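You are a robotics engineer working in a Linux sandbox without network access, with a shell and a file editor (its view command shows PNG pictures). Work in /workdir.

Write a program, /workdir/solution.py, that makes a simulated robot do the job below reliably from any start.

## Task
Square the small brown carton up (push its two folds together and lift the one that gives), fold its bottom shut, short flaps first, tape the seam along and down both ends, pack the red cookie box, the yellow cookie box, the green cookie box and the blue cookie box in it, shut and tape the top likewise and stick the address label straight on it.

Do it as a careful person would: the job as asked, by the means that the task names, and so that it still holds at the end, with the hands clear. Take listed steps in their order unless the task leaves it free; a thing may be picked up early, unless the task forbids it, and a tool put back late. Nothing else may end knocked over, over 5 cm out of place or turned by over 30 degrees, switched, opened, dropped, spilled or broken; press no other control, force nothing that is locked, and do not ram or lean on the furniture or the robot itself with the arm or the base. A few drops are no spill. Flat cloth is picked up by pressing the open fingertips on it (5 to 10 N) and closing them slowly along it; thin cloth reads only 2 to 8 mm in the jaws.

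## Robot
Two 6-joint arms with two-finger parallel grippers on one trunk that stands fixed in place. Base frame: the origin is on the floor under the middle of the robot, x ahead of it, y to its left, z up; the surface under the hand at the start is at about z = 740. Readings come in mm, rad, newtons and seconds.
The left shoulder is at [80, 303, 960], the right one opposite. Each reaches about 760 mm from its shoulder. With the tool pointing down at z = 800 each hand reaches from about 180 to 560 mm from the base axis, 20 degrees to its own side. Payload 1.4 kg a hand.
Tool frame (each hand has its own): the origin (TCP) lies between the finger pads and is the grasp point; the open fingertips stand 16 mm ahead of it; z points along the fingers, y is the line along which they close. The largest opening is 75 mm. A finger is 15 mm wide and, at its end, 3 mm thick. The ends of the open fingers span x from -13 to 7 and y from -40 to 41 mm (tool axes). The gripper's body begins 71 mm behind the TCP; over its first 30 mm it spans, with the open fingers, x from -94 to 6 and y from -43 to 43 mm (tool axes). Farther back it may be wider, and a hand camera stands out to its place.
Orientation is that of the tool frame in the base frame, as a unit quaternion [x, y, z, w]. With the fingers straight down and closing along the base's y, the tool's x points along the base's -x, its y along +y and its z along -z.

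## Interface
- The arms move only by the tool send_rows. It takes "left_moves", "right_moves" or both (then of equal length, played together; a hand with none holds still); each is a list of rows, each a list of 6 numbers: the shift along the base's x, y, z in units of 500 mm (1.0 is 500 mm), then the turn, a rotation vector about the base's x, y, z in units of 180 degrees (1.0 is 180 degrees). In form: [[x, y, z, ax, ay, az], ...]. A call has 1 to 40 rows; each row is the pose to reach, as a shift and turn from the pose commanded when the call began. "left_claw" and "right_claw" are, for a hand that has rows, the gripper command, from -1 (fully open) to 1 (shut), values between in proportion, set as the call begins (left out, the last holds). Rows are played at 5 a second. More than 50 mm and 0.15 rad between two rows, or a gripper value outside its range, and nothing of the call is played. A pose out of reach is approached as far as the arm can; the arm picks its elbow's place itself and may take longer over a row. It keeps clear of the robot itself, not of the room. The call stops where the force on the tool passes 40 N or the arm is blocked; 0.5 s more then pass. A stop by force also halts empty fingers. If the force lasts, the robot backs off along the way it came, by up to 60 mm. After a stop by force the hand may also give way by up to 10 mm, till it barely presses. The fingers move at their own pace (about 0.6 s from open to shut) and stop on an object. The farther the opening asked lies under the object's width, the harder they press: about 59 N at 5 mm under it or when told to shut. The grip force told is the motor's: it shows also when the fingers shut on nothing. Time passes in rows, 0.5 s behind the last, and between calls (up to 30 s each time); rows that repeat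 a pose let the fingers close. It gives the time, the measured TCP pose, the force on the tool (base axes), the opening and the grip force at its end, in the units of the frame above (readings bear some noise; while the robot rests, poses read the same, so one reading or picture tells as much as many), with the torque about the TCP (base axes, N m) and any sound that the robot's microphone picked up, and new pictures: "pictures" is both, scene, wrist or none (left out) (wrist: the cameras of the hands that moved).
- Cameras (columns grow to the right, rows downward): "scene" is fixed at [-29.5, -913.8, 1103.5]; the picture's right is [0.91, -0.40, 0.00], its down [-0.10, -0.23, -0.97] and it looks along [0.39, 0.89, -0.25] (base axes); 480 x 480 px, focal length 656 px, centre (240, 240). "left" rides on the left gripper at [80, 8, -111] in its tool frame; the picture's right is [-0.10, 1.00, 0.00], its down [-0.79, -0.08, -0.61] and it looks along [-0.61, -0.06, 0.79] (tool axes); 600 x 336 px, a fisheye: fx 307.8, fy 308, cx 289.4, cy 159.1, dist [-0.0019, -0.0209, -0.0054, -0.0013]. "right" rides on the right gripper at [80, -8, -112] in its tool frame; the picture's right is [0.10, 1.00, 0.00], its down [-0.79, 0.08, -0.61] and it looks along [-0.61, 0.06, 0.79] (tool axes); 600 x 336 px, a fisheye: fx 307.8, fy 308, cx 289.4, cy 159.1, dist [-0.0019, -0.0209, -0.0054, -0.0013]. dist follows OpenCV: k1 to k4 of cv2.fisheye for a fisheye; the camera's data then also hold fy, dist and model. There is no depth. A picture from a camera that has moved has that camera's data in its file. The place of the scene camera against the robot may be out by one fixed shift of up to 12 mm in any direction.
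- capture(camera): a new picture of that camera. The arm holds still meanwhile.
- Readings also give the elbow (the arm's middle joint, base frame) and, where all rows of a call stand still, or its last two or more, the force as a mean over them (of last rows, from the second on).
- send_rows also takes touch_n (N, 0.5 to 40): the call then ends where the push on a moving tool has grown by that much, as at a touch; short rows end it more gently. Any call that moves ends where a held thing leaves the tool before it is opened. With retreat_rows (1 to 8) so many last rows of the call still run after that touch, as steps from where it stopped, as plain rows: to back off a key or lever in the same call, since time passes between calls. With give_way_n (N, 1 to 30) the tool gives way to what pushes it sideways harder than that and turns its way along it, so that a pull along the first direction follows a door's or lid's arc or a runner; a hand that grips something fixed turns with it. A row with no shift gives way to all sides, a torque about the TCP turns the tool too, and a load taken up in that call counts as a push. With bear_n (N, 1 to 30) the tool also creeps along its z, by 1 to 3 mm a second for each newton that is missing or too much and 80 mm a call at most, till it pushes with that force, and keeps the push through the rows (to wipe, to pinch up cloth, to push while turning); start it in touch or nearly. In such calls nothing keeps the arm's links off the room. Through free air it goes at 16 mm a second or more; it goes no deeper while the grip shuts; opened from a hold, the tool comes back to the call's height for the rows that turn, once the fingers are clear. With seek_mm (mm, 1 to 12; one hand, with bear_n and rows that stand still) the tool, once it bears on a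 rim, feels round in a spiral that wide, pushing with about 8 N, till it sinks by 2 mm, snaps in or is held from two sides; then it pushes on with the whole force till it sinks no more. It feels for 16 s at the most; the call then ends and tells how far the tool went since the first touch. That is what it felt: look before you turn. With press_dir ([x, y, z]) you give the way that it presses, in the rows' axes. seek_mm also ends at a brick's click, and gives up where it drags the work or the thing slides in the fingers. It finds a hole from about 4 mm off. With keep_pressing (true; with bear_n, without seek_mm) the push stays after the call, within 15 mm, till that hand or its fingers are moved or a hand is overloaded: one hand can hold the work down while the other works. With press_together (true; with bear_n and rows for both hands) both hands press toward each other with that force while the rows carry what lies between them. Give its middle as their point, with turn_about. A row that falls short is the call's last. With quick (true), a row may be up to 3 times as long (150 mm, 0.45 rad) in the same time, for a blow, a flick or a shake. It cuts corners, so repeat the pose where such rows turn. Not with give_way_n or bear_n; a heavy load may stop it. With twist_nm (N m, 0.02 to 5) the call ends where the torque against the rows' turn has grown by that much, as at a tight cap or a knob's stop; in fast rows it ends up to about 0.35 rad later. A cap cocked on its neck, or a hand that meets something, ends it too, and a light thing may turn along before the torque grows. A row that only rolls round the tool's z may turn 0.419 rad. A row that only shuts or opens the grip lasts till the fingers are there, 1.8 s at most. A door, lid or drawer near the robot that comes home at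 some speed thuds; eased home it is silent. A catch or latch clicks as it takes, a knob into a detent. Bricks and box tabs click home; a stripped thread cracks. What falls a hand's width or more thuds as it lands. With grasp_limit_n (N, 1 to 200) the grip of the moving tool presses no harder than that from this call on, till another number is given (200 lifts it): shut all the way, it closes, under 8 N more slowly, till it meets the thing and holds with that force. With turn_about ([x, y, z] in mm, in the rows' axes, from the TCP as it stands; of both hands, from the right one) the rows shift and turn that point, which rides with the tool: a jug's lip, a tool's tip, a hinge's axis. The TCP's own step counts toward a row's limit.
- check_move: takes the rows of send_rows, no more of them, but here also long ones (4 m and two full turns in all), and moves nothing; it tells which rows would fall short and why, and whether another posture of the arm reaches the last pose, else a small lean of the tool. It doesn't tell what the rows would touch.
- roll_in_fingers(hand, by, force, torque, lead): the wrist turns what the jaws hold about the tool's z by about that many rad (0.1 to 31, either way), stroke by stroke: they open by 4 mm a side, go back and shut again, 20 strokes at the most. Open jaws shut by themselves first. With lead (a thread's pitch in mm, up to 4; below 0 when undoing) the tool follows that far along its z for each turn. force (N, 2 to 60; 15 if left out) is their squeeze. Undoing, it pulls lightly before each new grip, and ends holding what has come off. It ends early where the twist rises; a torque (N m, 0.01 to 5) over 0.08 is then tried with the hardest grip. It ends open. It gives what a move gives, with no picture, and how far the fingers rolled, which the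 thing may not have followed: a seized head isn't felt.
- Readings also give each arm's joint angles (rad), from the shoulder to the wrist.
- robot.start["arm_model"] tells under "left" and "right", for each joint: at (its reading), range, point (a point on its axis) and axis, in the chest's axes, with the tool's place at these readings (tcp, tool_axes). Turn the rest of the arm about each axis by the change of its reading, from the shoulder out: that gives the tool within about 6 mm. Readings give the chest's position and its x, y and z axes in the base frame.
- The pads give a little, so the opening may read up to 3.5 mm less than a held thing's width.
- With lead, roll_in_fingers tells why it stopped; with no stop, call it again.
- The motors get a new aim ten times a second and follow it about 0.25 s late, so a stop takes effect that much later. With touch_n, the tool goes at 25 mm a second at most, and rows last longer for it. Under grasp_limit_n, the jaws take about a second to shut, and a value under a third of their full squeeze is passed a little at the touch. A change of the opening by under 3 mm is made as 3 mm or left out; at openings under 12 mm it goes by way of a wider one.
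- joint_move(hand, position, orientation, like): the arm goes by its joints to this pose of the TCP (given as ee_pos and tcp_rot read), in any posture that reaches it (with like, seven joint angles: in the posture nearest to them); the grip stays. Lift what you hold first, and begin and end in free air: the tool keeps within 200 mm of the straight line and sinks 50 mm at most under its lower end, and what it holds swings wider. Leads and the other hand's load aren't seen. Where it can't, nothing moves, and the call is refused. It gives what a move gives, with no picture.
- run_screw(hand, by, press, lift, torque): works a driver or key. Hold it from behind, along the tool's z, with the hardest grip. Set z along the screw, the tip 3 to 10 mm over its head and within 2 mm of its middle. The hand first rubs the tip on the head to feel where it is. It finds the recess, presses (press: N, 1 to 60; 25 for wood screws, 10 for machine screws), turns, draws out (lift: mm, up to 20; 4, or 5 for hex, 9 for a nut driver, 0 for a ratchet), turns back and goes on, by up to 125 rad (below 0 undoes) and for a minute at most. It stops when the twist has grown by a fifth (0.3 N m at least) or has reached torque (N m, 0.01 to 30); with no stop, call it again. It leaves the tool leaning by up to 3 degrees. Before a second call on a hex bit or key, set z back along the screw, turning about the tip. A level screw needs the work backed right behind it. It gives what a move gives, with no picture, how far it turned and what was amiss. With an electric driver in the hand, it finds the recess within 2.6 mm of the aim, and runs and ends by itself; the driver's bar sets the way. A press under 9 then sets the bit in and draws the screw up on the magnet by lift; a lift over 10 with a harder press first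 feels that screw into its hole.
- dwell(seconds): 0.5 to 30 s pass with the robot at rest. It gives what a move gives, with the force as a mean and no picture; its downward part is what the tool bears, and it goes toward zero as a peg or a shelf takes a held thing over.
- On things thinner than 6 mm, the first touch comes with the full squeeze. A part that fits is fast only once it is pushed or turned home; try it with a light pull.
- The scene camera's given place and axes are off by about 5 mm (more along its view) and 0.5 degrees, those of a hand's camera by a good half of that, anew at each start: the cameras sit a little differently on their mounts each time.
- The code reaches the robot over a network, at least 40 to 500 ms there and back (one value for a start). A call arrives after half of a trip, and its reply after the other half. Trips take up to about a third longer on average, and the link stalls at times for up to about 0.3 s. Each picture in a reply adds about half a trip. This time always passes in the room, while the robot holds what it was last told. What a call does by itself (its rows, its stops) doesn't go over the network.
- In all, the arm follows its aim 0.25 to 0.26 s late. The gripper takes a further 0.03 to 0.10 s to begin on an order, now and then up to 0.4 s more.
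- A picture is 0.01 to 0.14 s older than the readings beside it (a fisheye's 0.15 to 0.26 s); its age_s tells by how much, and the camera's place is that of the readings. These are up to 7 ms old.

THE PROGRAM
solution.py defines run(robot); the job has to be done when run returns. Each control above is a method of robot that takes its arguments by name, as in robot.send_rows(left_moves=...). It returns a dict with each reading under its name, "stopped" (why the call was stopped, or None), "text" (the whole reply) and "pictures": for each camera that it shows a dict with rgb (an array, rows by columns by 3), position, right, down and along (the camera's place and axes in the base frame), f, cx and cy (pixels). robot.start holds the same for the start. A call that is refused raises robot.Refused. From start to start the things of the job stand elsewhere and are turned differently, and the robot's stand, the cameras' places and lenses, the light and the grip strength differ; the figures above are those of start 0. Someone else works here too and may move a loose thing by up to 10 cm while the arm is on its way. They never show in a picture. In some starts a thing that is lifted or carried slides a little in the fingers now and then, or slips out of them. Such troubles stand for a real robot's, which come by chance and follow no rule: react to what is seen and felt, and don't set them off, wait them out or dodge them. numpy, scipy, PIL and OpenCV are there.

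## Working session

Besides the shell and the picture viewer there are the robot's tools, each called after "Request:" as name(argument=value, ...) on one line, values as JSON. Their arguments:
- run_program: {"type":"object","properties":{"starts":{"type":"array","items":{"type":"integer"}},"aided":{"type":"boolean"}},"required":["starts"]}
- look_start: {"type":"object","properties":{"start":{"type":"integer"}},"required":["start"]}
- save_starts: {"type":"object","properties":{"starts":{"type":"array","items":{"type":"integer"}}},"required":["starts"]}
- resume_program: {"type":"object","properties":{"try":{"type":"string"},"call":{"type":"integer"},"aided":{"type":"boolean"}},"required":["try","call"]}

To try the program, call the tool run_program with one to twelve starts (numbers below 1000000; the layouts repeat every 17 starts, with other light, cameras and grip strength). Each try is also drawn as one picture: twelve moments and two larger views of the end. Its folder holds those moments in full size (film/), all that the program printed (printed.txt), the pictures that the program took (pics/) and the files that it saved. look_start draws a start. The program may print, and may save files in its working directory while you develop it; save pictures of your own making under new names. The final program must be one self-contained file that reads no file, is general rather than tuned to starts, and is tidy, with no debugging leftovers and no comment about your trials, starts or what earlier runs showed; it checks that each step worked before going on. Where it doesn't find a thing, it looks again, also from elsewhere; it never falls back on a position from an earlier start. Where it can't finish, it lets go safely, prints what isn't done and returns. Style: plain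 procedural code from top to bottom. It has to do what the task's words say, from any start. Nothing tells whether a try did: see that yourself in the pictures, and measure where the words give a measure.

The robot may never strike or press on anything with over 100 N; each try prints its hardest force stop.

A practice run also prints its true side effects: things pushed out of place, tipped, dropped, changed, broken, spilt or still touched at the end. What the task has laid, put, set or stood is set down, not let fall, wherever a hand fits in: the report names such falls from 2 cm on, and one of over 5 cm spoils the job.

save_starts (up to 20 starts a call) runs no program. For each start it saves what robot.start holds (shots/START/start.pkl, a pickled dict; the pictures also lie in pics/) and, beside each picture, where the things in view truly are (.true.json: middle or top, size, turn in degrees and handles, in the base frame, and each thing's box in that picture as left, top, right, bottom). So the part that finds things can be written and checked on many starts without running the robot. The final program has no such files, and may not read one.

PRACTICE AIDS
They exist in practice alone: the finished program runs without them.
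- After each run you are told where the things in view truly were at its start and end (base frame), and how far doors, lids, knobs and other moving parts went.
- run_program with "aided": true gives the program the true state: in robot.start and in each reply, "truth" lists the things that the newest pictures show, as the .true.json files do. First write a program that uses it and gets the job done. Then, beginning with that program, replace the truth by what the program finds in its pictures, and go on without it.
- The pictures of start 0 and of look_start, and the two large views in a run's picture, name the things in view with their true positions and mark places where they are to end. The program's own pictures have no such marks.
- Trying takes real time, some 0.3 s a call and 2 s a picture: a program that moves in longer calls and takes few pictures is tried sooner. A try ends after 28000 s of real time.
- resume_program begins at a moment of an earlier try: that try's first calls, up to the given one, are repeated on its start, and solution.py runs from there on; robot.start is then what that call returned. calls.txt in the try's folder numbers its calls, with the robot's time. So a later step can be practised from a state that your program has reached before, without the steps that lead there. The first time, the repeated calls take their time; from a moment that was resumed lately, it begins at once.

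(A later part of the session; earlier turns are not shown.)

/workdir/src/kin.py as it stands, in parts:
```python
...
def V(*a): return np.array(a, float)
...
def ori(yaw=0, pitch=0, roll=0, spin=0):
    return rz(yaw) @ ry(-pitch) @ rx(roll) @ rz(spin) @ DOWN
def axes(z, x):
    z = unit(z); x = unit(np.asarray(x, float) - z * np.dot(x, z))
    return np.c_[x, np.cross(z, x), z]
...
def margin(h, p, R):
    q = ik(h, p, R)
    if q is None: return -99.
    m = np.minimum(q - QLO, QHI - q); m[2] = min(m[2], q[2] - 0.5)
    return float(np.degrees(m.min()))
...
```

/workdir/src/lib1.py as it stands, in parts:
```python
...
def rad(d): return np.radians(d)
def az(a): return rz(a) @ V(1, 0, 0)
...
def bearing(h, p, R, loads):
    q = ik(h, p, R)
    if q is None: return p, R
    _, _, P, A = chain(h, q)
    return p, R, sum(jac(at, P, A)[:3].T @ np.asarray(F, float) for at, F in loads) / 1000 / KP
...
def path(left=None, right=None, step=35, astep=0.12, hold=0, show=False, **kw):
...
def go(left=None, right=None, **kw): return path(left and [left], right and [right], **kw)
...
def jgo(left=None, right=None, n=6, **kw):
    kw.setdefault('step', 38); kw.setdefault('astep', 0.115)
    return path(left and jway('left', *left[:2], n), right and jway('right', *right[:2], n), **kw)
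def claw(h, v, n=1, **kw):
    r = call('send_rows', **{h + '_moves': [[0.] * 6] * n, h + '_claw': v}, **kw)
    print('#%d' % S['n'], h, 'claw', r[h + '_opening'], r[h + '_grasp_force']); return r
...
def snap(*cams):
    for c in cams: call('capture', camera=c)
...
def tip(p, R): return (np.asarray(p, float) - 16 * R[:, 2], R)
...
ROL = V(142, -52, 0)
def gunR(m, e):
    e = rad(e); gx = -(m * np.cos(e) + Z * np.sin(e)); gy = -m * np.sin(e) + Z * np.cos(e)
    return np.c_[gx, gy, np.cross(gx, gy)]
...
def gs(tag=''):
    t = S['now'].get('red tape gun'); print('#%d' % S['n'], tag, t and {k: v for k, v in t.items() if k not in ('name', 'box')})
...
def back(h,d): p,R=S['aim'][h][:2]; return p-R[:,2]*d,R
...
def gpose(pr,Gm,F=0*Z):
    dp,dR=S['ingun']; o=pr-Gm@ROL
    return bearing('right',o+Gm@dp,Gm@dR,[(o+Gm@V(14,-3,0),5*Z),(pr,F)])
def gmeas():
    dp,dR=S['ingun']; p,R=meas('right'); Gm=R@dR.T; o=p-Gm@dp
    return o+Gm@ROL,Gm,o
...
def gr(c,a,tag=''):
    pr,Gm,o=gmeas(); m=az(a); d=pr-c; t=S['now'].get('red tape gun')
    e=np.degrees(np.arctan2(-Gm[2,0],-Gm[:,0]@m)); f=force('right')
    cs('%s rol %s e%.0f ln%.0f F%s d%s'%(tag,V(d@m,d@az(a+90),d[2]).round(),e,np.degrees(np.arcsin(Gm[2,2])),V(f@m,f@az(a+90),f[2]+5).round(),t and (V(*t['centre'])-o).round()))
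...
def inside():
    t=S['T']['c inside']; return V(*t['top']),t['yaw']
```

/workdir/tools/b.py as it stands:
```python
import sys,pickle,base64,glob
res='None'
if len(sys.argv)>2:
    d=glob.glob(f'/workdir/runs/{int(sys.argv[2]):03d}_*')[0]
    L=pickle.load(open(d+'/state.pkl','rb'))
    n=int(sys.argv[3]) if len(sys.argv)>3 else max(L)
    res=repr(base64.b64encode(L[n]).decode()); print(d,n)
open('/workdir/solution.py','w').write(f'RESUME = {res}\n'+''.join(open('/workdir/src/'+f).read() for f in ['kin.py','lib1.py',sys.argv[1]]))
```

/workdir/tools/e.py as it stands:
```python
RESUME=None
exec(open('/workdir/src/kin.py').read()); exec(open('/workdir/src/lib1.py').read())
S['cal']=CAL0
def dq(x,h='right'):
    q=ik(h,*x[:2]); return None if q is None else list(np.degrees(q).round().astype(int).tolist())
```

Request:
resume_program(try="068_start0", call=137, aided=true)

```text
start 0: the program ran to its end; ended at 279 s after 14 calls; force stops 0; side effects: post carton front bottom is still touched; tape gun is still touched; picture: runs/069_start0/film.png
truly, at the start (base frame, mm): small brown carton middle [350.0, 84.0, 741.0], turned -99.0 degrees; red cookie box middle [305.0, 311.0, 759.0], turned -77.0 degrees; small brown carton inside top [306.0, 91.0, 818.0], turned -99.0 degrees; yellow cookie box middle [413.0, 425.0, 759.0], turned -144.0 degrees; green cookie box middle [437.0, 292.0, 759.0], turned -54.0 degrees; blue cookie box middle [534.0, 454.0, 759.0], turned 179.0 degrees; address label middle [371.0, -434.0, 815.0], turned -90.0 degrees; small brown carton back bottom flap middle [239.0, -50.0, 750.0], turned to 0.0 degrees (shut 90.0, open 0.0); small brown carton back wall middle [326.0, -64.0, 750.0], turned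 to 178.0 degrees (shut 90.0, open 0.0); small brown carton right wall middle [322.0, -89.0, 744.0], turned to 2.0 degrees (shut 90.0, open 0.0); small brown carton front bottom flap middle [263.0, 98.0, 741.0], turned to 0.0 degrees (shut 90.0, open 0.0); small brown carton left bottom flap middle [271.0, 122.0, 748.0], turned to 0.0 degrees (shut 90.0, open 0.0); small brown carton left wall middle [354.0, 108.0, 748.0], turned to 2.0 degrees (shut 90.0, open 0.0); small brown carton back top flap middle [413.0, -78.0, 750.0], turned to 0.0 degrees (shut 90.0, open 0.0); small brown carton right top flap middle [405.0, -103.0, 744.0], turned to -0.0 degrees (shut 90.0, open 0.0); small brown carton front top flap middle [437.0, 70.0, 741.0], turned to 0.0 degrees (shut 90.0, open 0.0)
truly, at the end (base frame, mm): small brown carton middle [319.0, 10.0, 865.0], turned -153.0 degrees; red cookie box middle [305.0, 311.0, 759.0], turned -77.0 degrees; small brown carton inside top [353.0, -59.0, 910.0], turned -153.0 degrees; yellow cookie box middle [413.0, 425.0, 759.0], turned -144.0 degrees; green cookie box middle [437.0, 292.0, 759.0], turned -54.0 degrees; blue cookie box middle [534.0, 454.0, 759.0], turned 179.0 degrees; address label middle [371.0, -434.0, 815.0], turned -90.0 degrees; small brown carton front bottom flap middle [336.0, -24.0, 915.0], turned to 90.3 degrees (shut 90.0, open 0.0); red tape gun middle [183.0, -140.0, 1004.0], turned 31.0 degrees; small brown carton right bottom flap middle [297.0, -87.0, 912.0], turned to 90.0 degrees (shut 90.0, open 0.0); small brown carton back bottom flap middle [371.0, -93.0, 915.0], turned to 90.3 degrees (shut 90.0, open 0.0); small brown carton right wall middle [263.0, -105.0, 865.0], turned to 89.8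 degrees (shut 90.0, open 0.0); small brown carton front top flap middle [317.0, 14.0, 777.0], turned to -7.9 degrees (shut 90.0, open 0.0); small brown carton back wall middle [388.0, -127.0, 865.0], turned to 90.2 degrees (shut 90.0, open 0.0); small brown carton right top flap middle [263.0, -105.0, 781.0], turned to -0.0 degrees (shut 90.0, open 0.0); small brown carton left top flap middle [444.0, -13.0, 781.0], turned to 0.0 degrees (shut 90.0, open 0.0)
truly, parts that move: small brown carton back bottom flap turns from 90 (shut) to 0 (open) degrees: 0 at the start, 0 to 90.3 on the way, 90.3 at the end; small brown carton back wall turns from 90 (shut) to 0 (open) degrees: 178 at the start, 90.2 to 178 on the way, 90.2 at the end; small brown carton right wall turns from 90 (shut) to 0 (open) degrees: 2 at the start, 2 to 89.8 on the way, 89.8 at the end; small brown carton front bottom flap turns from 90 (shut) to 0 (open) degrees: 0 at the start, 0 to 90.3 on the way, 90.3 at the end; small brown carton left bottom flap turns from 90 (shut) to 0 (open) degrees: 0 at the start, 0 to 90.1 on the way, 90 at the end; small brown carton left wall turns from 90 (shut) to 0 (open) degrees: 2 at the start, 2 to 2 on the way, 2 at the end; small brown carton back top flap turns from 90 (shut) to 0 (open) degrees: 0 at the start, 0 to 0 on the way, 0 at the end; small brown carton right top flap turns from 90 (shut) to 0 (open) degrees: -0 at the start, -0 to -0 on the way, -0 at the end
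#138  rol [104.  -0.   9.] e46 ln0 F[-0.  0.  2.] d[-4.  1. -0.] in [353. -58. 909.] y-153 t90 th=89.8 Ft=-7 
#139  rol [114.   0.   6.] e46 ln0 F[1. 0. 2.] d[-4.  2. -0.] in [353. -58. 909.] y-153 t90 th=89.8 Ft=-7 
#140  rol [118.  -1.  -0.] e45 ln-0 F[-0. -1.  2.] d[-4.  2. -1.] in [353. -58. 909.] y-153 t90 th=89.8 Ft=-7 
#141  rol [116.   1. -11.] e42 ln0 F[-1.  0.  2.] d[-5.  2. -1.] in [353. -58. 909.] y-153 t90 th=89.8 Ft=-7 
   heard: rip #142  rol [113.   3. -12.] e39 ln1 F[ 3. -0.  2.] d[-6.  4. -0.] in [353. -58. 910.] y-153 t90 th=89.8 Ft=-8 
   heard: rip #143  rol [114.  -1. -26.] e38 ln-0 F[ 3. -1.  2.] d[-4.  5.  0.] in [353. -58. 910.] y-153 t90 th=89.8 Ft=-8 
#144  rol [116.  -2. -43.] e36 ln-1 F[ 3. -1.  3.] d[-3.  5.  0.] in [353. -58. 910.] y-153 t90 th=89.8 Ft=-8 
#145  rol [116.  -3. -55.] e37 ln-2 F[ 3. -1.  3.] d[-3.  5.  1.] in [353. -58. 910.] y-153 t90 th=89.8 Ft=-8 
#147  rol [113.  -5. -54.] e43 ln-1 F[ 5. -1.  1.] d[-4.  2.  0.] in [353. -58. 910.] y-153 t90 th=89.8 Ft=-8 
   heard: snap #148  rol [116.  -8. -53.] e50 ln-2 F[6. 0. 1.] d[-2.  1. -0.] in [353. -58. 910.] y-153 t90 th=89.8 Ft=-8 
#149  rol [118.  -6. -56.] e51 ln-2 F[-0.  0.  2.] d[-2.  1. -1.] in [353. -59. 910.] y-153 t90 th=89.8 Ft=-8 
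#150  rol [134.  -3. -53.] e50 ln-1 F[-1.  1.  2.] d[-2.  2. -1.] in [353. -59. 910.] y-153 t90 th=89.8 Ft=-8 
calls 151
```

```bash
cd /workdir; python3 tools/v.py -c 2 -s 1.5 -2 -1
```

```text
/workdir/runs/069_start0 ['187_scene', '192_scene'] (1440, 720)
```

View /workdir/view/a.png

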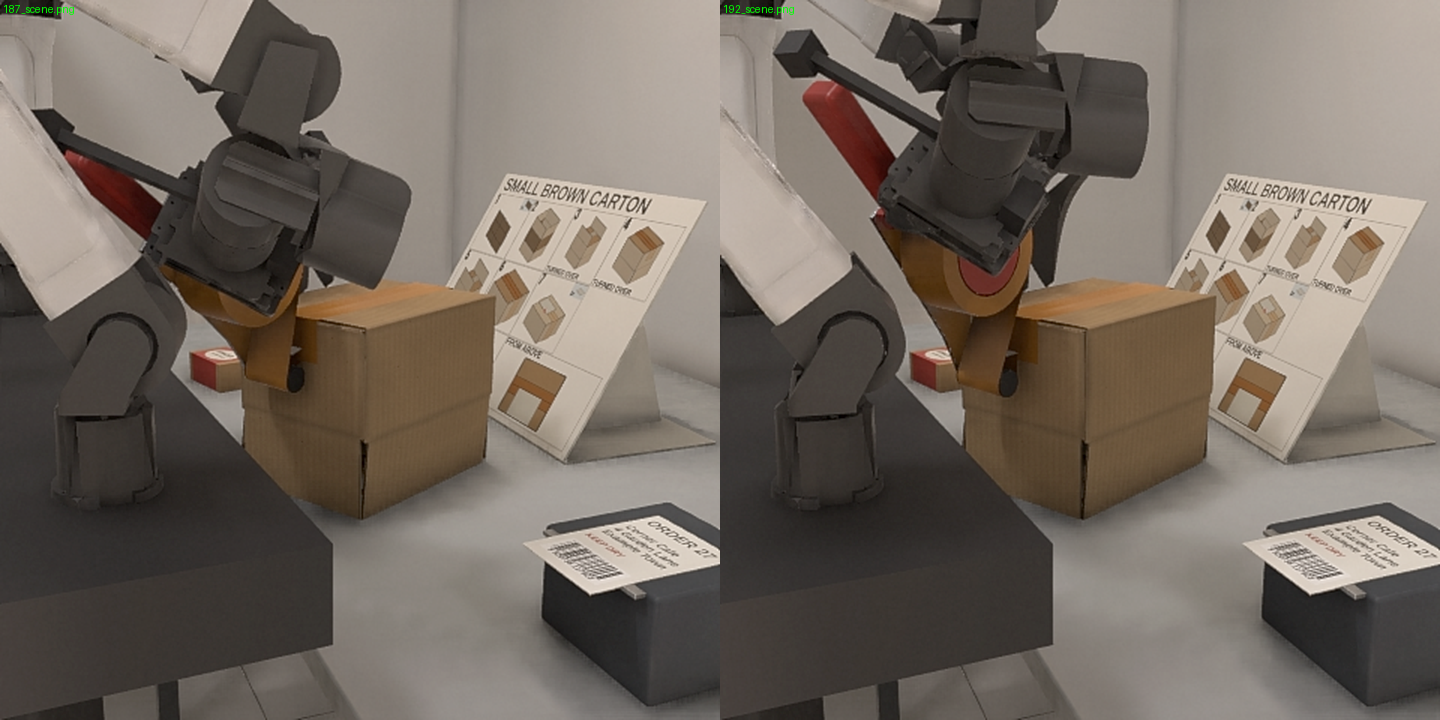

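```bash
cd /workdir
cat > src/p1.py <<'EOF'
def main():
    c,a=inside(); c[2]=916; m=az(a); n=az(a-90)
    def W(s,z,e,Fm=0,Fz=0): return gpose(c+m*s+Z*z,gunR(m,e),m*Fm+Z*Fz)
    hp=S['aim']['left'][:2]; t=hp[0]+16*hp[1][:,2]
    def B(s,z,e,Fm=0,Fz=0,hold=1,**k):
        go(right=W(s,z,e,Fm,Fz),left=bearing('left',*hp,[(t,-10*Z-.7*Fm*m)]),hold=hold,step=5,**k); gr(c,a,'')
    for z,e in ((-24,26),(-42,26),(-58,26)): B(114.5,z,e,-4,0)
    snap('scene')
    for e in (32,38,44,50,57,64,71):
        B(114.5,-58,e,-6,0,hold=4)
        if 'snap' in str(S['last'].get('heard')): break
    B(114.5,-58,e); B(135,-58,e)
    path(right=[W(135,0,50),gpose(c+m*60-n*150+Z*20,gunR(az(a-20),40))])
    go(left=back('left',60)); snap('scene')
    c,Gm=S['gun0']
    jgo(right=gpose(c+Gm@ROL+Z*90,Gm),hold=1); gs(); print(gmeas()[2])
    go(right=gpose(c+Gm@ROL+Z*8,Gm),step=15,hold=1); gs()
    go(right=gpose(c+Gm@ROL,Gm)[:2],step=4,hold=2); gs(); claw('right',-.4,2); go(right=back('right',80)); gs()
    jgo(right=(V(300,-280,1000),ori(20,30)),left=(V(300,280,1000),ori(-20,30)))
EOF
python3 tools/b.py p1.py 69 143
```

```text
/workdir/runs/069_start0 143
```

Request:
resume_program(try="069_start0", call=143, aided=true)

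```text
start 0: the program crashed; ended at 268 s after 0 calls; force stops 0; side effects: post carton front bottom is still touched; tape gun is still touched; picture: runs/070_start0/film.png
truly, at the start (base frame, mm): small brown carton middle [350.0, 84.0, 741.0], turned -99.0 degrees; red cookie box middle [305.0, 311.0, 759.0], turned -77.0 degrees; small brown carton inside top [306.0, 91.0, 818.0], turned -99.0 degrees; yellow cookie box middle [413.0, 425.0, 759.0], turned -144.0 degrees; green cookie box middle [437.0, 292.0, 759.0], turned -54.0 degrees; blue cookie box middle [534.0, 454.0, 759.0], turned 179.0 degrees; address label middle [371.0, -434.0, 815.0], turned -90.0 degrees; small brown carton back bottom flap middle [239.0, -50.0, 750.0], turned to 0.0 degrees (shut 90.0, open 0.0); small brown carton back wall middle [326.0, -64.0, 750.0], turned to 178.0 degrees (shut 90.0, open 0.0); small brown carton right wall middle [322.0, -89.0, 744.0], turned to 2.0 degrees (shut 90.0, open 0.0); small brown carton front bottom flap middle [263.0, 98.0, 741.0], turned to 0.0 degrees (shut 90.0, open 0.0); small brown carton left bottom flap middle [271.0, 122.0, 748.0], turned to 0.0 degrees (shut 90.0, open 0.0); small brown carton left wall middle [354.0, 108.0, 748.0], turned to 2.0 degrees (shut 90.0, open 0.0); small brown carton back top flap middle [413.0, -78.0, 750.0], turned to 0.0 degrees (shut 90.0, open 0.0); small brown carton right top flap middle [405.0, -103.0, 744.0], turned to -0.0 degrees (shut 90.0, open 0.0); small brown carton front top flap middle [437.0, 70.0, 741.0], turned to 0.0 degrees (shut 90.0, open 0.0)
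truly, at the end (base frame, mm): small brown carton middle [319.0, 10.0, 865.0], turned -153.0 degrees; red cookie box middle [305.0, 311.0, 759.0], turned -77.0 degrees; small brown carton inside top [353.0, -58.0, 910.0], turned -153.0 degrees; address label middle [371.0, -434.0, 815.0], turned -90.0 degrees; small brown carton front bottom flap middle [336.0, -24.0, 915.0], turned to 90.3 degrees (shut 90.0, open 0.0); red tape gun middle [175.0, -141.0, 1018.0], turned 32.0 degrees; small brown carton right bottom flap middle [296.0, -87.0, 912.0], turned to 90.0 degrees (shut 90.0, open 0.0); small brown carton back bottom flap middle [370.0, -93.0, 915.0], turned to 90.3 degrees (shut 90.0, open 0.0); small brown carton right wall middle [262.0, -104.0, 865.0], turned to 89.8 degrees (shut 90.0, open 0.0); small brown carton front top flap middle [317.0, 14.0, 777.0], turned to -7.6 degrees (shut 90.0, open 0.0); small brown carton back wall middle [387.0, -127.0, 865.0], turned to 90.2 degrees (shut 90.0, open 0.0); small brown carton right top flap middle [262.0, -104.0, 781.0], turned to -0.0 degrees (shut 90.0, open 0.0); small brown carton left top flap middle [444.0, -13.0, 781.0], turned to 0.0 degrees (shut 90.0, open 0.0); small brown carton back top flap middle [386.0, -124.0, 778.0], turned to 5.2 degrees (shut 90.0, open 0.0); carton leaflet middle [651.0, 85.0, 873.0], turned -93.0 degrees
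truly, parts that move: small brown carton back bottom flap turns from 90 (shut) to 0 (open) degrees: 0 at the start, 0 to 90.3 on the way, 90.3 at the end; small brown carton back wall turns from 90 (shut) to 0 (open) degrees: 178 at the start, 90.2 to 178 on the way, 90.2 at the end; small brown carton right wall turns from 90 (shut) to 0 (open) degrees: 2 at the start, 2 to 89.8 on the way, 89.8 at the end; small brown carton front bottom flap turns from 90 (shut) to 0 (open) degrees: 0 at the start, 0 to 90.3 on the way, 90.3 at the end; small brown carton left bottom flap turns from 90 (shut) to 0 (open) degrees: 0 at the start, 0 to 0 on the way, 0 at the end; small brown carton left wall turns from 90 (shut) to 0 (open) degrees: 2 at the start, 2 to 2 on the way, 2 at the end; small brown carton back top flap turns from 90 (shut) to 0 (open) degrees: 0 at the start, 0 to 9.2 on the way, 5.2 at the end; small brown carton right top flap turns from 90 (shut) to 0 (open) degrees: -0 at the start, -0 to -0 on the way, -0 at the end
!! margin right -10 [-32. -25. 152.  98.  24. -24.] row 6 of 8
calls 143
Traceback (most recent call last):
  File "solution.py", line 98, in run
    try: main()
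         ~~~~^^
  File "solution.py", line 337, in main
    for z,e in ((-24,26),(-42,26),(-58,26)): B(114.5,z,e,-4,0)
                                             ~^^^^^^^^^^^^^^^^
  File "solution.py", line 336, in B
    go(right=W(s,z,e,Fm,Fz),left=bearing('left',*hp,[(t,-10*Z-.7*Fm*m)]),hold=hold,step=5,**k); gr(c,a,'')
    ~~^^^^^^^^^^^^^^^^^^^^^^^^^^^^^^^^^^^^^^^^^^^^^^^^^^^^^^^^^^^^^^^^^^^^^^^^^^^^^^^^^^^^^^^^
  File "solution.py", line 181, in go
    def go(left=None, right=None, **kw): return path(left and [left], right and [right], **kw)
                                                ~~~~^^^^^^^^^^^^^^^^^^^^^^^^^^^^^^^^^^^^^^^^^^
  File "solution.py", line 144, in path
    if min(m) < -6: raise RuntimeError('reach')
                    ^^^^^^^^^^^^^^^^^^^^^^^^^^^
RuntimeError: reach
```

```bash
cd /workdir; python3 tools/v.py -c 2 -s 1.2 -2 -1
```

```text
Traceback (most recent call last):
  File "/workdir/tools/v.py", line 9, in <module>
    fs=[F[int(x[1:])] if x[0]=='f' else glob.glob(d+'/pics/'+x+'*.png')[0] if '_' in x else P[int(x)] for x in a] or P
                                                                                            ~^^^^^^^^
IndexError: list index out of range
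```

View /workdir/view/a.png

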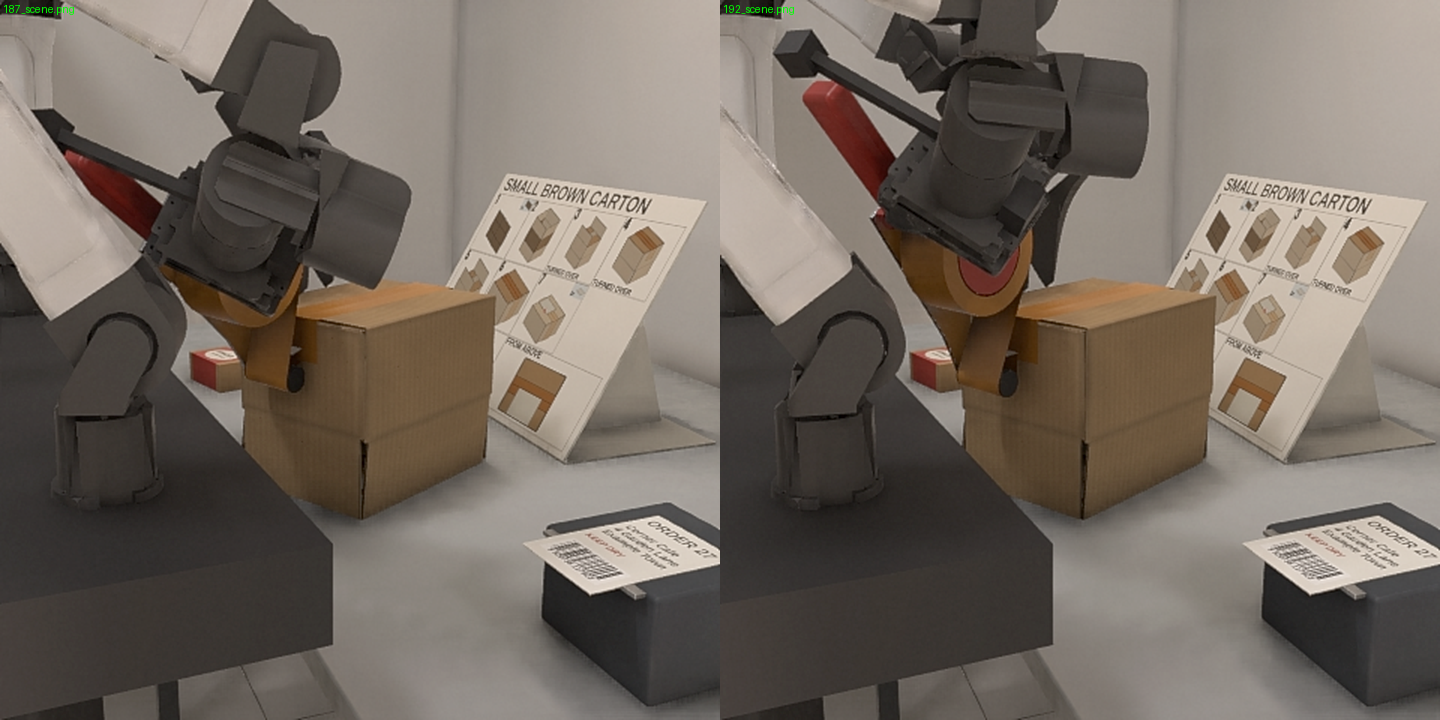

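```bash
cd /workdir
cat > /tmp/t.py <<'EOF'
exec(open('/workdir/tools/e.py').read())
def sq(h,c,half,phi,tau):
    g=1 if h=='left' else -1; inn=V(0,-g,0); d=V(np.cos(rad(phi)),0,-np.sin(rad(phi)))
    z=inn*np.cos(rad(tau))+d*np.sin(rad(abs(tau))); R=axes(z,inn*np.sign(tau))
    return tip(c-inn*half,R)
for half in (78,103):
 for tau in (50,40,-30,-20):
  for cx,cz in ((340,860),(400,860),(460,860),(400,950)):
    print(half,tau,cx,cz,[(round(margin('right',*sq('right',V(cx,0,cz),half,ph,tau)))) for ph in range(-75,136,15)])
print(list(range(-75,136,15)))
for ph in (-30,0,45,90): print(ph,dq(sq('right',V(400,0,860),78,ph,45)),dq(sq('right',V(400,0,860),78,ph,-30)))
EOF
python3 /tmp/t.py
```

```text
78 50 340 860 [-92, -88, -83, -78, -69, -54, -28, 6, 12, 10, 9, 10, 11, 13, 11]
78 50 400 860 [-80, -76, -70, -63, -51, -34, -9, 19, 16, 14, 13, 13, 14, 16, -2]
78 50 460 860 [-67, -63, -57, -49, -36, -19, 4, 21, 18, 16, 15, 15, 16, 5, -24]
78 50 400 950 [-78, -72, -64, -52, -34, -8, 16, 19, 16, 14, 13, 13, 14, 2, -17]
78 40 340 860 [-91, -85, -79, -71, -61, -46, -23, 5, 14, 13, 12, 11, 12, 14, 17]
78 40 400 860 [-79, -73, -65, -56, -44, -27, -6, 19, 18, 16, 14, 14, 15, 16, 7]
78 40 460 860 [-66, -60, -53, -43, -30, -13, 7, 22, 19, 17, 16, 16, 17, 13, -9]
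78 40 400 950 [-75, -67, -57, -44, -27, -4, 21, 21, 18, 16, 14, 14, 15, 10, -8]
78 -30 340 860 [-81, -79, -77, -75, -69, -58, -36, -1, 9, 18, 29, 32, 28, 24, 21]
78 -30 400 860 [-71, -68, -65, -60, -52, -38, -15, 13, 22, 32, 35, 31, 27, 24, 6]
78 -30 460 860 [-59, -57, -53, -47, -37, -22, -1, 24, 36, 37, 34, 30, 27, 14, -99]
78 -30 400 950 [-70, -66, -60, -51, -35, -10, 13, 20, 30, 39, 35, 31, 27, 12, -10]
78 -20 340 860 [-79, -76, -73, -69, -63, -52, -33, -7, 10, 17, 25, 22, 18, 15, 13]
78 -20 400 860 [-68, -65, -60, -54, -45, -32, -13, 9, 24, 27, 24, 21, 18, 15, 13]
78 -20 460 860 [-57, -53, -48, -41, -31, -17, 1, 21, 27, 25, 22, 20, 18, 15, 1]
78 -20 400 950 [-65, -60, -53, -42, -27, -7, 17, 22, 29, 27, 24, 21, 18, 15, 5]
103 50 340 860 [-88, -92, -87, -81, -72, -58, -31, 4, 11, 16, 15, 16, 17, 19, 8]
103 50 400 860 [-83, -79, -73, -65, -54, -36, -10, 18, 20, 18, 18, 18, 19, 16, -4]
103 50 460 860 [-70, -66, -60, -51, -38, -20, 4, 23, 21, 20, 19, 19, 20, 2, -25]
103 50 400 950 [-82, -76, -67, -55, -37, -9, 15, 22, 20, 18, 18, 18, 18, -1, -19]
103 40 340 860 [-88, -90, -83, -75, -64, -48, -24, 7, 14, 19, 19, 19, 20, 21, 15]
103 40 400 860 [-83, -76, -69, -59, -46, -29, -6, 21, 22, 21, 20, 20, 21, 22, 3]
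103 40 460 860 [-70, -64, -56, -45, -32, -14, 8, 24, 23, 22, 22, 22, 22, 9, -13]
103 40 400 950 [-79, -71, -61, -48, -29, -5, 20, 24, 22, 21, 20, 20, 21, 6, -11]
103 -30 340 860 [-87, -84, -82, -79, -74, -63, -40, 0, 8, 18, 29, 30, 27, 24, 14]
103 -30 400 860 [-76, -73, -69, -64, -55, -40, -16, 14, 21, 31, 33, 30, 27, 22, 0]
103 -30 460 860 [-64, -61, -57, -50, -40, -23, -1, 25, 36, 34, 32, 29, 27, 7, -99]
103 -30 400 950 [-75, -71, -65, -55, -38, -11, 12, 19, 30, 36, 33, 30, 25, 5, -16]
103 -20 340 860 [-86, -83, -79, -74, -67, -55, -34, -3, 10, 18, 22, 20, 17, 16, 14]
103 -20 400 860 [-75, -71, -66, -59, -49, -34, -13, 13, 24, 23, 21, 19, 17, 16, 9]
103 -20 460 860 [-63, -59, -53, -45, -34, -18, 2, 25, 24, 22, 20, 19, 17, 16, -10]
103 -20 400 950 [-72, -66, -58, -47, -31, -8, 16, 22, 25, 23, 21, 19, 17, 13, -6]
[-75, -60, -45, -30, -15, 0, 15, 30, 45, 60, 75, 90, 105, 120, 135]
-30 [14, 77, 136, -148, 57, 82] [21, 81, 137, -148, 49, -104]
0 [14, 57, 152, -119, 59, 90] [22, 59, 156, -126, 52, -90]
45 [13, 22, 148, -42, 55, 101] [19, 15, 153, -48, 45, -71]
90 [10, 27, 117, 26, 46, 104] [14, 22, 118, 17, 33, -63]
```

```bash
cd /workdir
cat >> src/lib1.py <<'EOF'
def sq(h,c,b,half,phi,F=0,tau=40):
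    g=1 if h=='left' else -1; inn=az(b-90*g); d=az(b)*np.cos(rad(phi))-Z*np.sin(rad(phi))
    R=axes(inn*np.cos(rad(tau))+d*np.sin(rad(tau)),inn); t=c-inn*(half+4)
    return bearing(h,*tip(t,R),[(t,F*inn)])
EOF
cat > src/p1.py <<'EOF'
def main():
    c,a=inside(); c[2]=916; m=az(a); n=az(a-90)
    def W(s,z,e,Fm=0,Fz=0): return gpose(c+m*s+Z*z,gunR(m,e),m*Fm+Z*Fz)
    go(left=S['aim']['left'][:2]); go(left=back('left',90))
    path(right=[gpose(c+m*135-n*110-Z*58,gunR(az(a-25),55))])
    c,Gm=S['gun0']
    jgo(right=gpose(c+Gm@ROL+Z*130,Gm),hold=1); gs(); print(gmeas()[2])
    go(right=gpose(c+Gm@ROL+Z*10,Gm),step=15,hold=1); gs()
    go(right=gpose(c+Gm@ROL,Gm)[:2],step=4,hold=2); claw('right',-.4,2); go(right=back('right',80)); gs()
    jgo(right=(V(390,-434,880),ori(0,5)),left=(V(300,280,1000),ori(-20,30)),right_claw=-1,hold=2); snap('right')
    jgo(right=(V(340,-400,850),ori(-80,35)),hold=2); snap('right')
    for k in ('address label','label feeder','carton leaflet'): print(S['T'].get(k))
    jgo(right=(V(300,-280,1000),ori(20,30)))
EOF
python3 tools/b.py p1.py 69 151
```

```text
/workdir/runs/069_start0 151
```

Request:
resume_program(try="069_start0", call=151, aided=true)

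```text
start 0: the program ran to its end; ended at 306 s after 13 calls; force stops 0; side effects: none; picture: runs/071_start0/film.png
truly, at the start (base frame, mm): small brown carton middle [350.0, 84.0, 741.0], turned -99.0 degrees; red cookie box middle [305.0, 311.0, 759.0], turned -77.0 degrees; small brown carton inside top [306.0, 91.0, 818.0], turned -99.0 degrees; yellow cookie box middle [413.0, 425.0, 759.0], turned -144.0 degrees; green cookie box middle [437.0, 292.0, 759.0], turned -54.0 degrees; blue cookie box middle [534.0, 454.0, 759.0], turned 179.0 degrees; address label middle [371.0, -434.0, 815.0], turned -90.0 degrees; small brown carton back bottom flap middle [239.0, -50.0, 750.0], turned to 0.0 degrees (shut 90.0, open 0.0); small brown carton back wall middle [326.0, -64.0, 750.0], turned to 178.0 degrees (shut 90.0, open 0.0); small brown carton right wall middle [322.0, -89.0, 744.0], turned to 2.0 degrees (shut 90.0, open 0.0); small brown carton front bottom flap middle [263.0, 98.0, 741.0], turned to 0.0 degrees (shut 90.0, open 0.0); small brown carton left bottom flap middle [271.0, 122.0, 748.0], turned to 0.0 degrees (shut 90.0, open 0.0); small brown carton left wall middle [354.0, 108.0, 748.0], turned to 2.0 degrees (shut 90.0, open 0.0); small brown carton back top flap middle [413.0, -78.0, 750.0], turned to 0.0 degrees (shut 90.0, open 0.0); small brown carton right top flap middle [405.0, -103.0, 744.0], turned to -0.0 degrees (shut 90.0, open 0.0); small brown carton front top flap middle [437.0, 70.0, 741.0], turned to 0.0 degrees (shut 90.0, open 0.0)
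truly, at the end (base frame, mm): small brown carton middle [321.0, 9.0, 865.0], turned -153.0 degrees; red cookie box middle [305.0, 311.0, 759.0], turned -77.0 degrees; small brown carton inside top [355.0, -60.0, 910.0], turned -153.0 degrees; yellow cookie box middle [413.0, 425.0, 759.0], turned -144.0 degrees; blue cookie box middle [534.0, 454.0, 759.0], turned 179.0 degrees; address label middle [371.0, -434.0, 815.0], turned -90.0 degrees; small brown carton right bottom flap middle [298.0, -88.0, 912.0], turned to 90.0 degrees (shut 90.0, open 0.0); small brown carton back bottom flap middle [372.0, -94.0, 915.0], turned to 90.3 degrees (shut 90.0, open 0.0); small brown carton back wall middle [389.0, -128.0, 865.0], turned to 90.2 degrees (shut 90.0, open 0.0); small brown carton right wall middle [264.0, -106.0, 865.0], turned to 89.8 degrees (shut 90.0, open 0.0); small brown carton front bottom flap middle [338.0, -25.0, 915.0], turned to 90.3 degrees (shut 90.0, open 0.0); small brown carton right top flap middle [264.0, -105.0, 781.0], turned to -0.0 degrees (shut 90.0, open 0.0); small brown carton back top flap middle [389.0, -127.0, 778.0], turned to 1.5 degrees (shut 90.0, open 0.0); label feeder middle [397.0, -434.0, 777.0], turned -90.0 degrees; red tape gun middle [448.0, -262.0, 769.0], turned 19.0 degrees; small brown carton front top flap middle [320.0, 9.0, 778.0], turned to -1.2 degrees (shut 90.0, open 0.0)
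truly, parts that move: small brown carton back bottom flap turns from 90 (shut) to 0 (open) degrees: 0 at the start, 0 to 90.3 on the way, 90.3 at the end; small brown carton back wall turns from 90 (shut) to 0 (open) degrees: 178 at the start, 90.2 to 178 on the way, 90.2 at the end; small brown carton right wall turns from 90 (shut) to 0 (open) degrees: 2 at the start, 2 to 89.8 on the way, 89.8 at the end; small brown carton front bottom flap turns from 90 (shut) to 0 (open) degrees: 0 at the start, 0 to 90.3 on the way, 90.3 at the end; small brown carton left bottom flap turns from 90 (shut) to 0 (open) degrees: 0 at the start, 0 to 0 on the way, 0 at the end; small brown carton left wall turns from 90 (shut) to 0 (open) degrees: 2 at the start, 2 to 2 on the way, 2 at the end; small brown carton back top flap turns from 90 (shut) to 0 (open) degrees: 0 at the start, 0 to 5.2 on the way, 1.5 at the end; small brown carton right top flap turns from 90 (shut) to 0 (open) degrees: -0 at the start, -0 to -0 on the way, -0 at the end
#155  {'centre': [425.0, -266.0, 876.0], 'size': [307.0, 125.0, 58.0], 'yaw': 19.0, 'tilt': 8, 'foot_top_z': [825.0, 927.0], 'handles': [[343.0, -313.0, 888.0]]}
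[ 426.9 -265.2  878.4]
#156  {'centre': [446.0, -262.0, 779.0], 'size': [307.0, 125.0, 58.0], 'yaw': 19.0, 'tilt': 2, 'foot_top_z': [745.0, 814.0], 'handles': [[364.0, -309.0, 783.0]]}
#158 right claw 52.8 0.0
#159  {'centre': [448.0, -262.0, 769.0], 'size': [307.0, 125.0, 58.0], 'yaw': 19.0, 'tilt': 0, 'foot_top_z': [740.0, 798.0], 'handles': [[365.0, -309.0, 769.0]]}
{'name': 'address label', 'centre': [371.0, -434.0, 815.0], 'size': [76.0, 114.0, 0.0], 'yaw': -90.0, 'tilt': 0, 'foot_top_z': [814.0, 816.0]}
{'name': 'label feeder', 'centre': [397.0, -434.0, 777.0], 'size': [120.0, 118.0, 75.0], 'yaw': -90.0, 'tilt': 0, 'foot_top_z': [740.0, 815.0]}
{'name': 'carton leaflet', 'centre': [651.0, 85.0, 873.0], 'size': [420.0, 193.0, 265.0], 'yaw': -93.0, 'tilt': 0, 'foot_top_z': [740.0, 1005.0]}
calls 164
```

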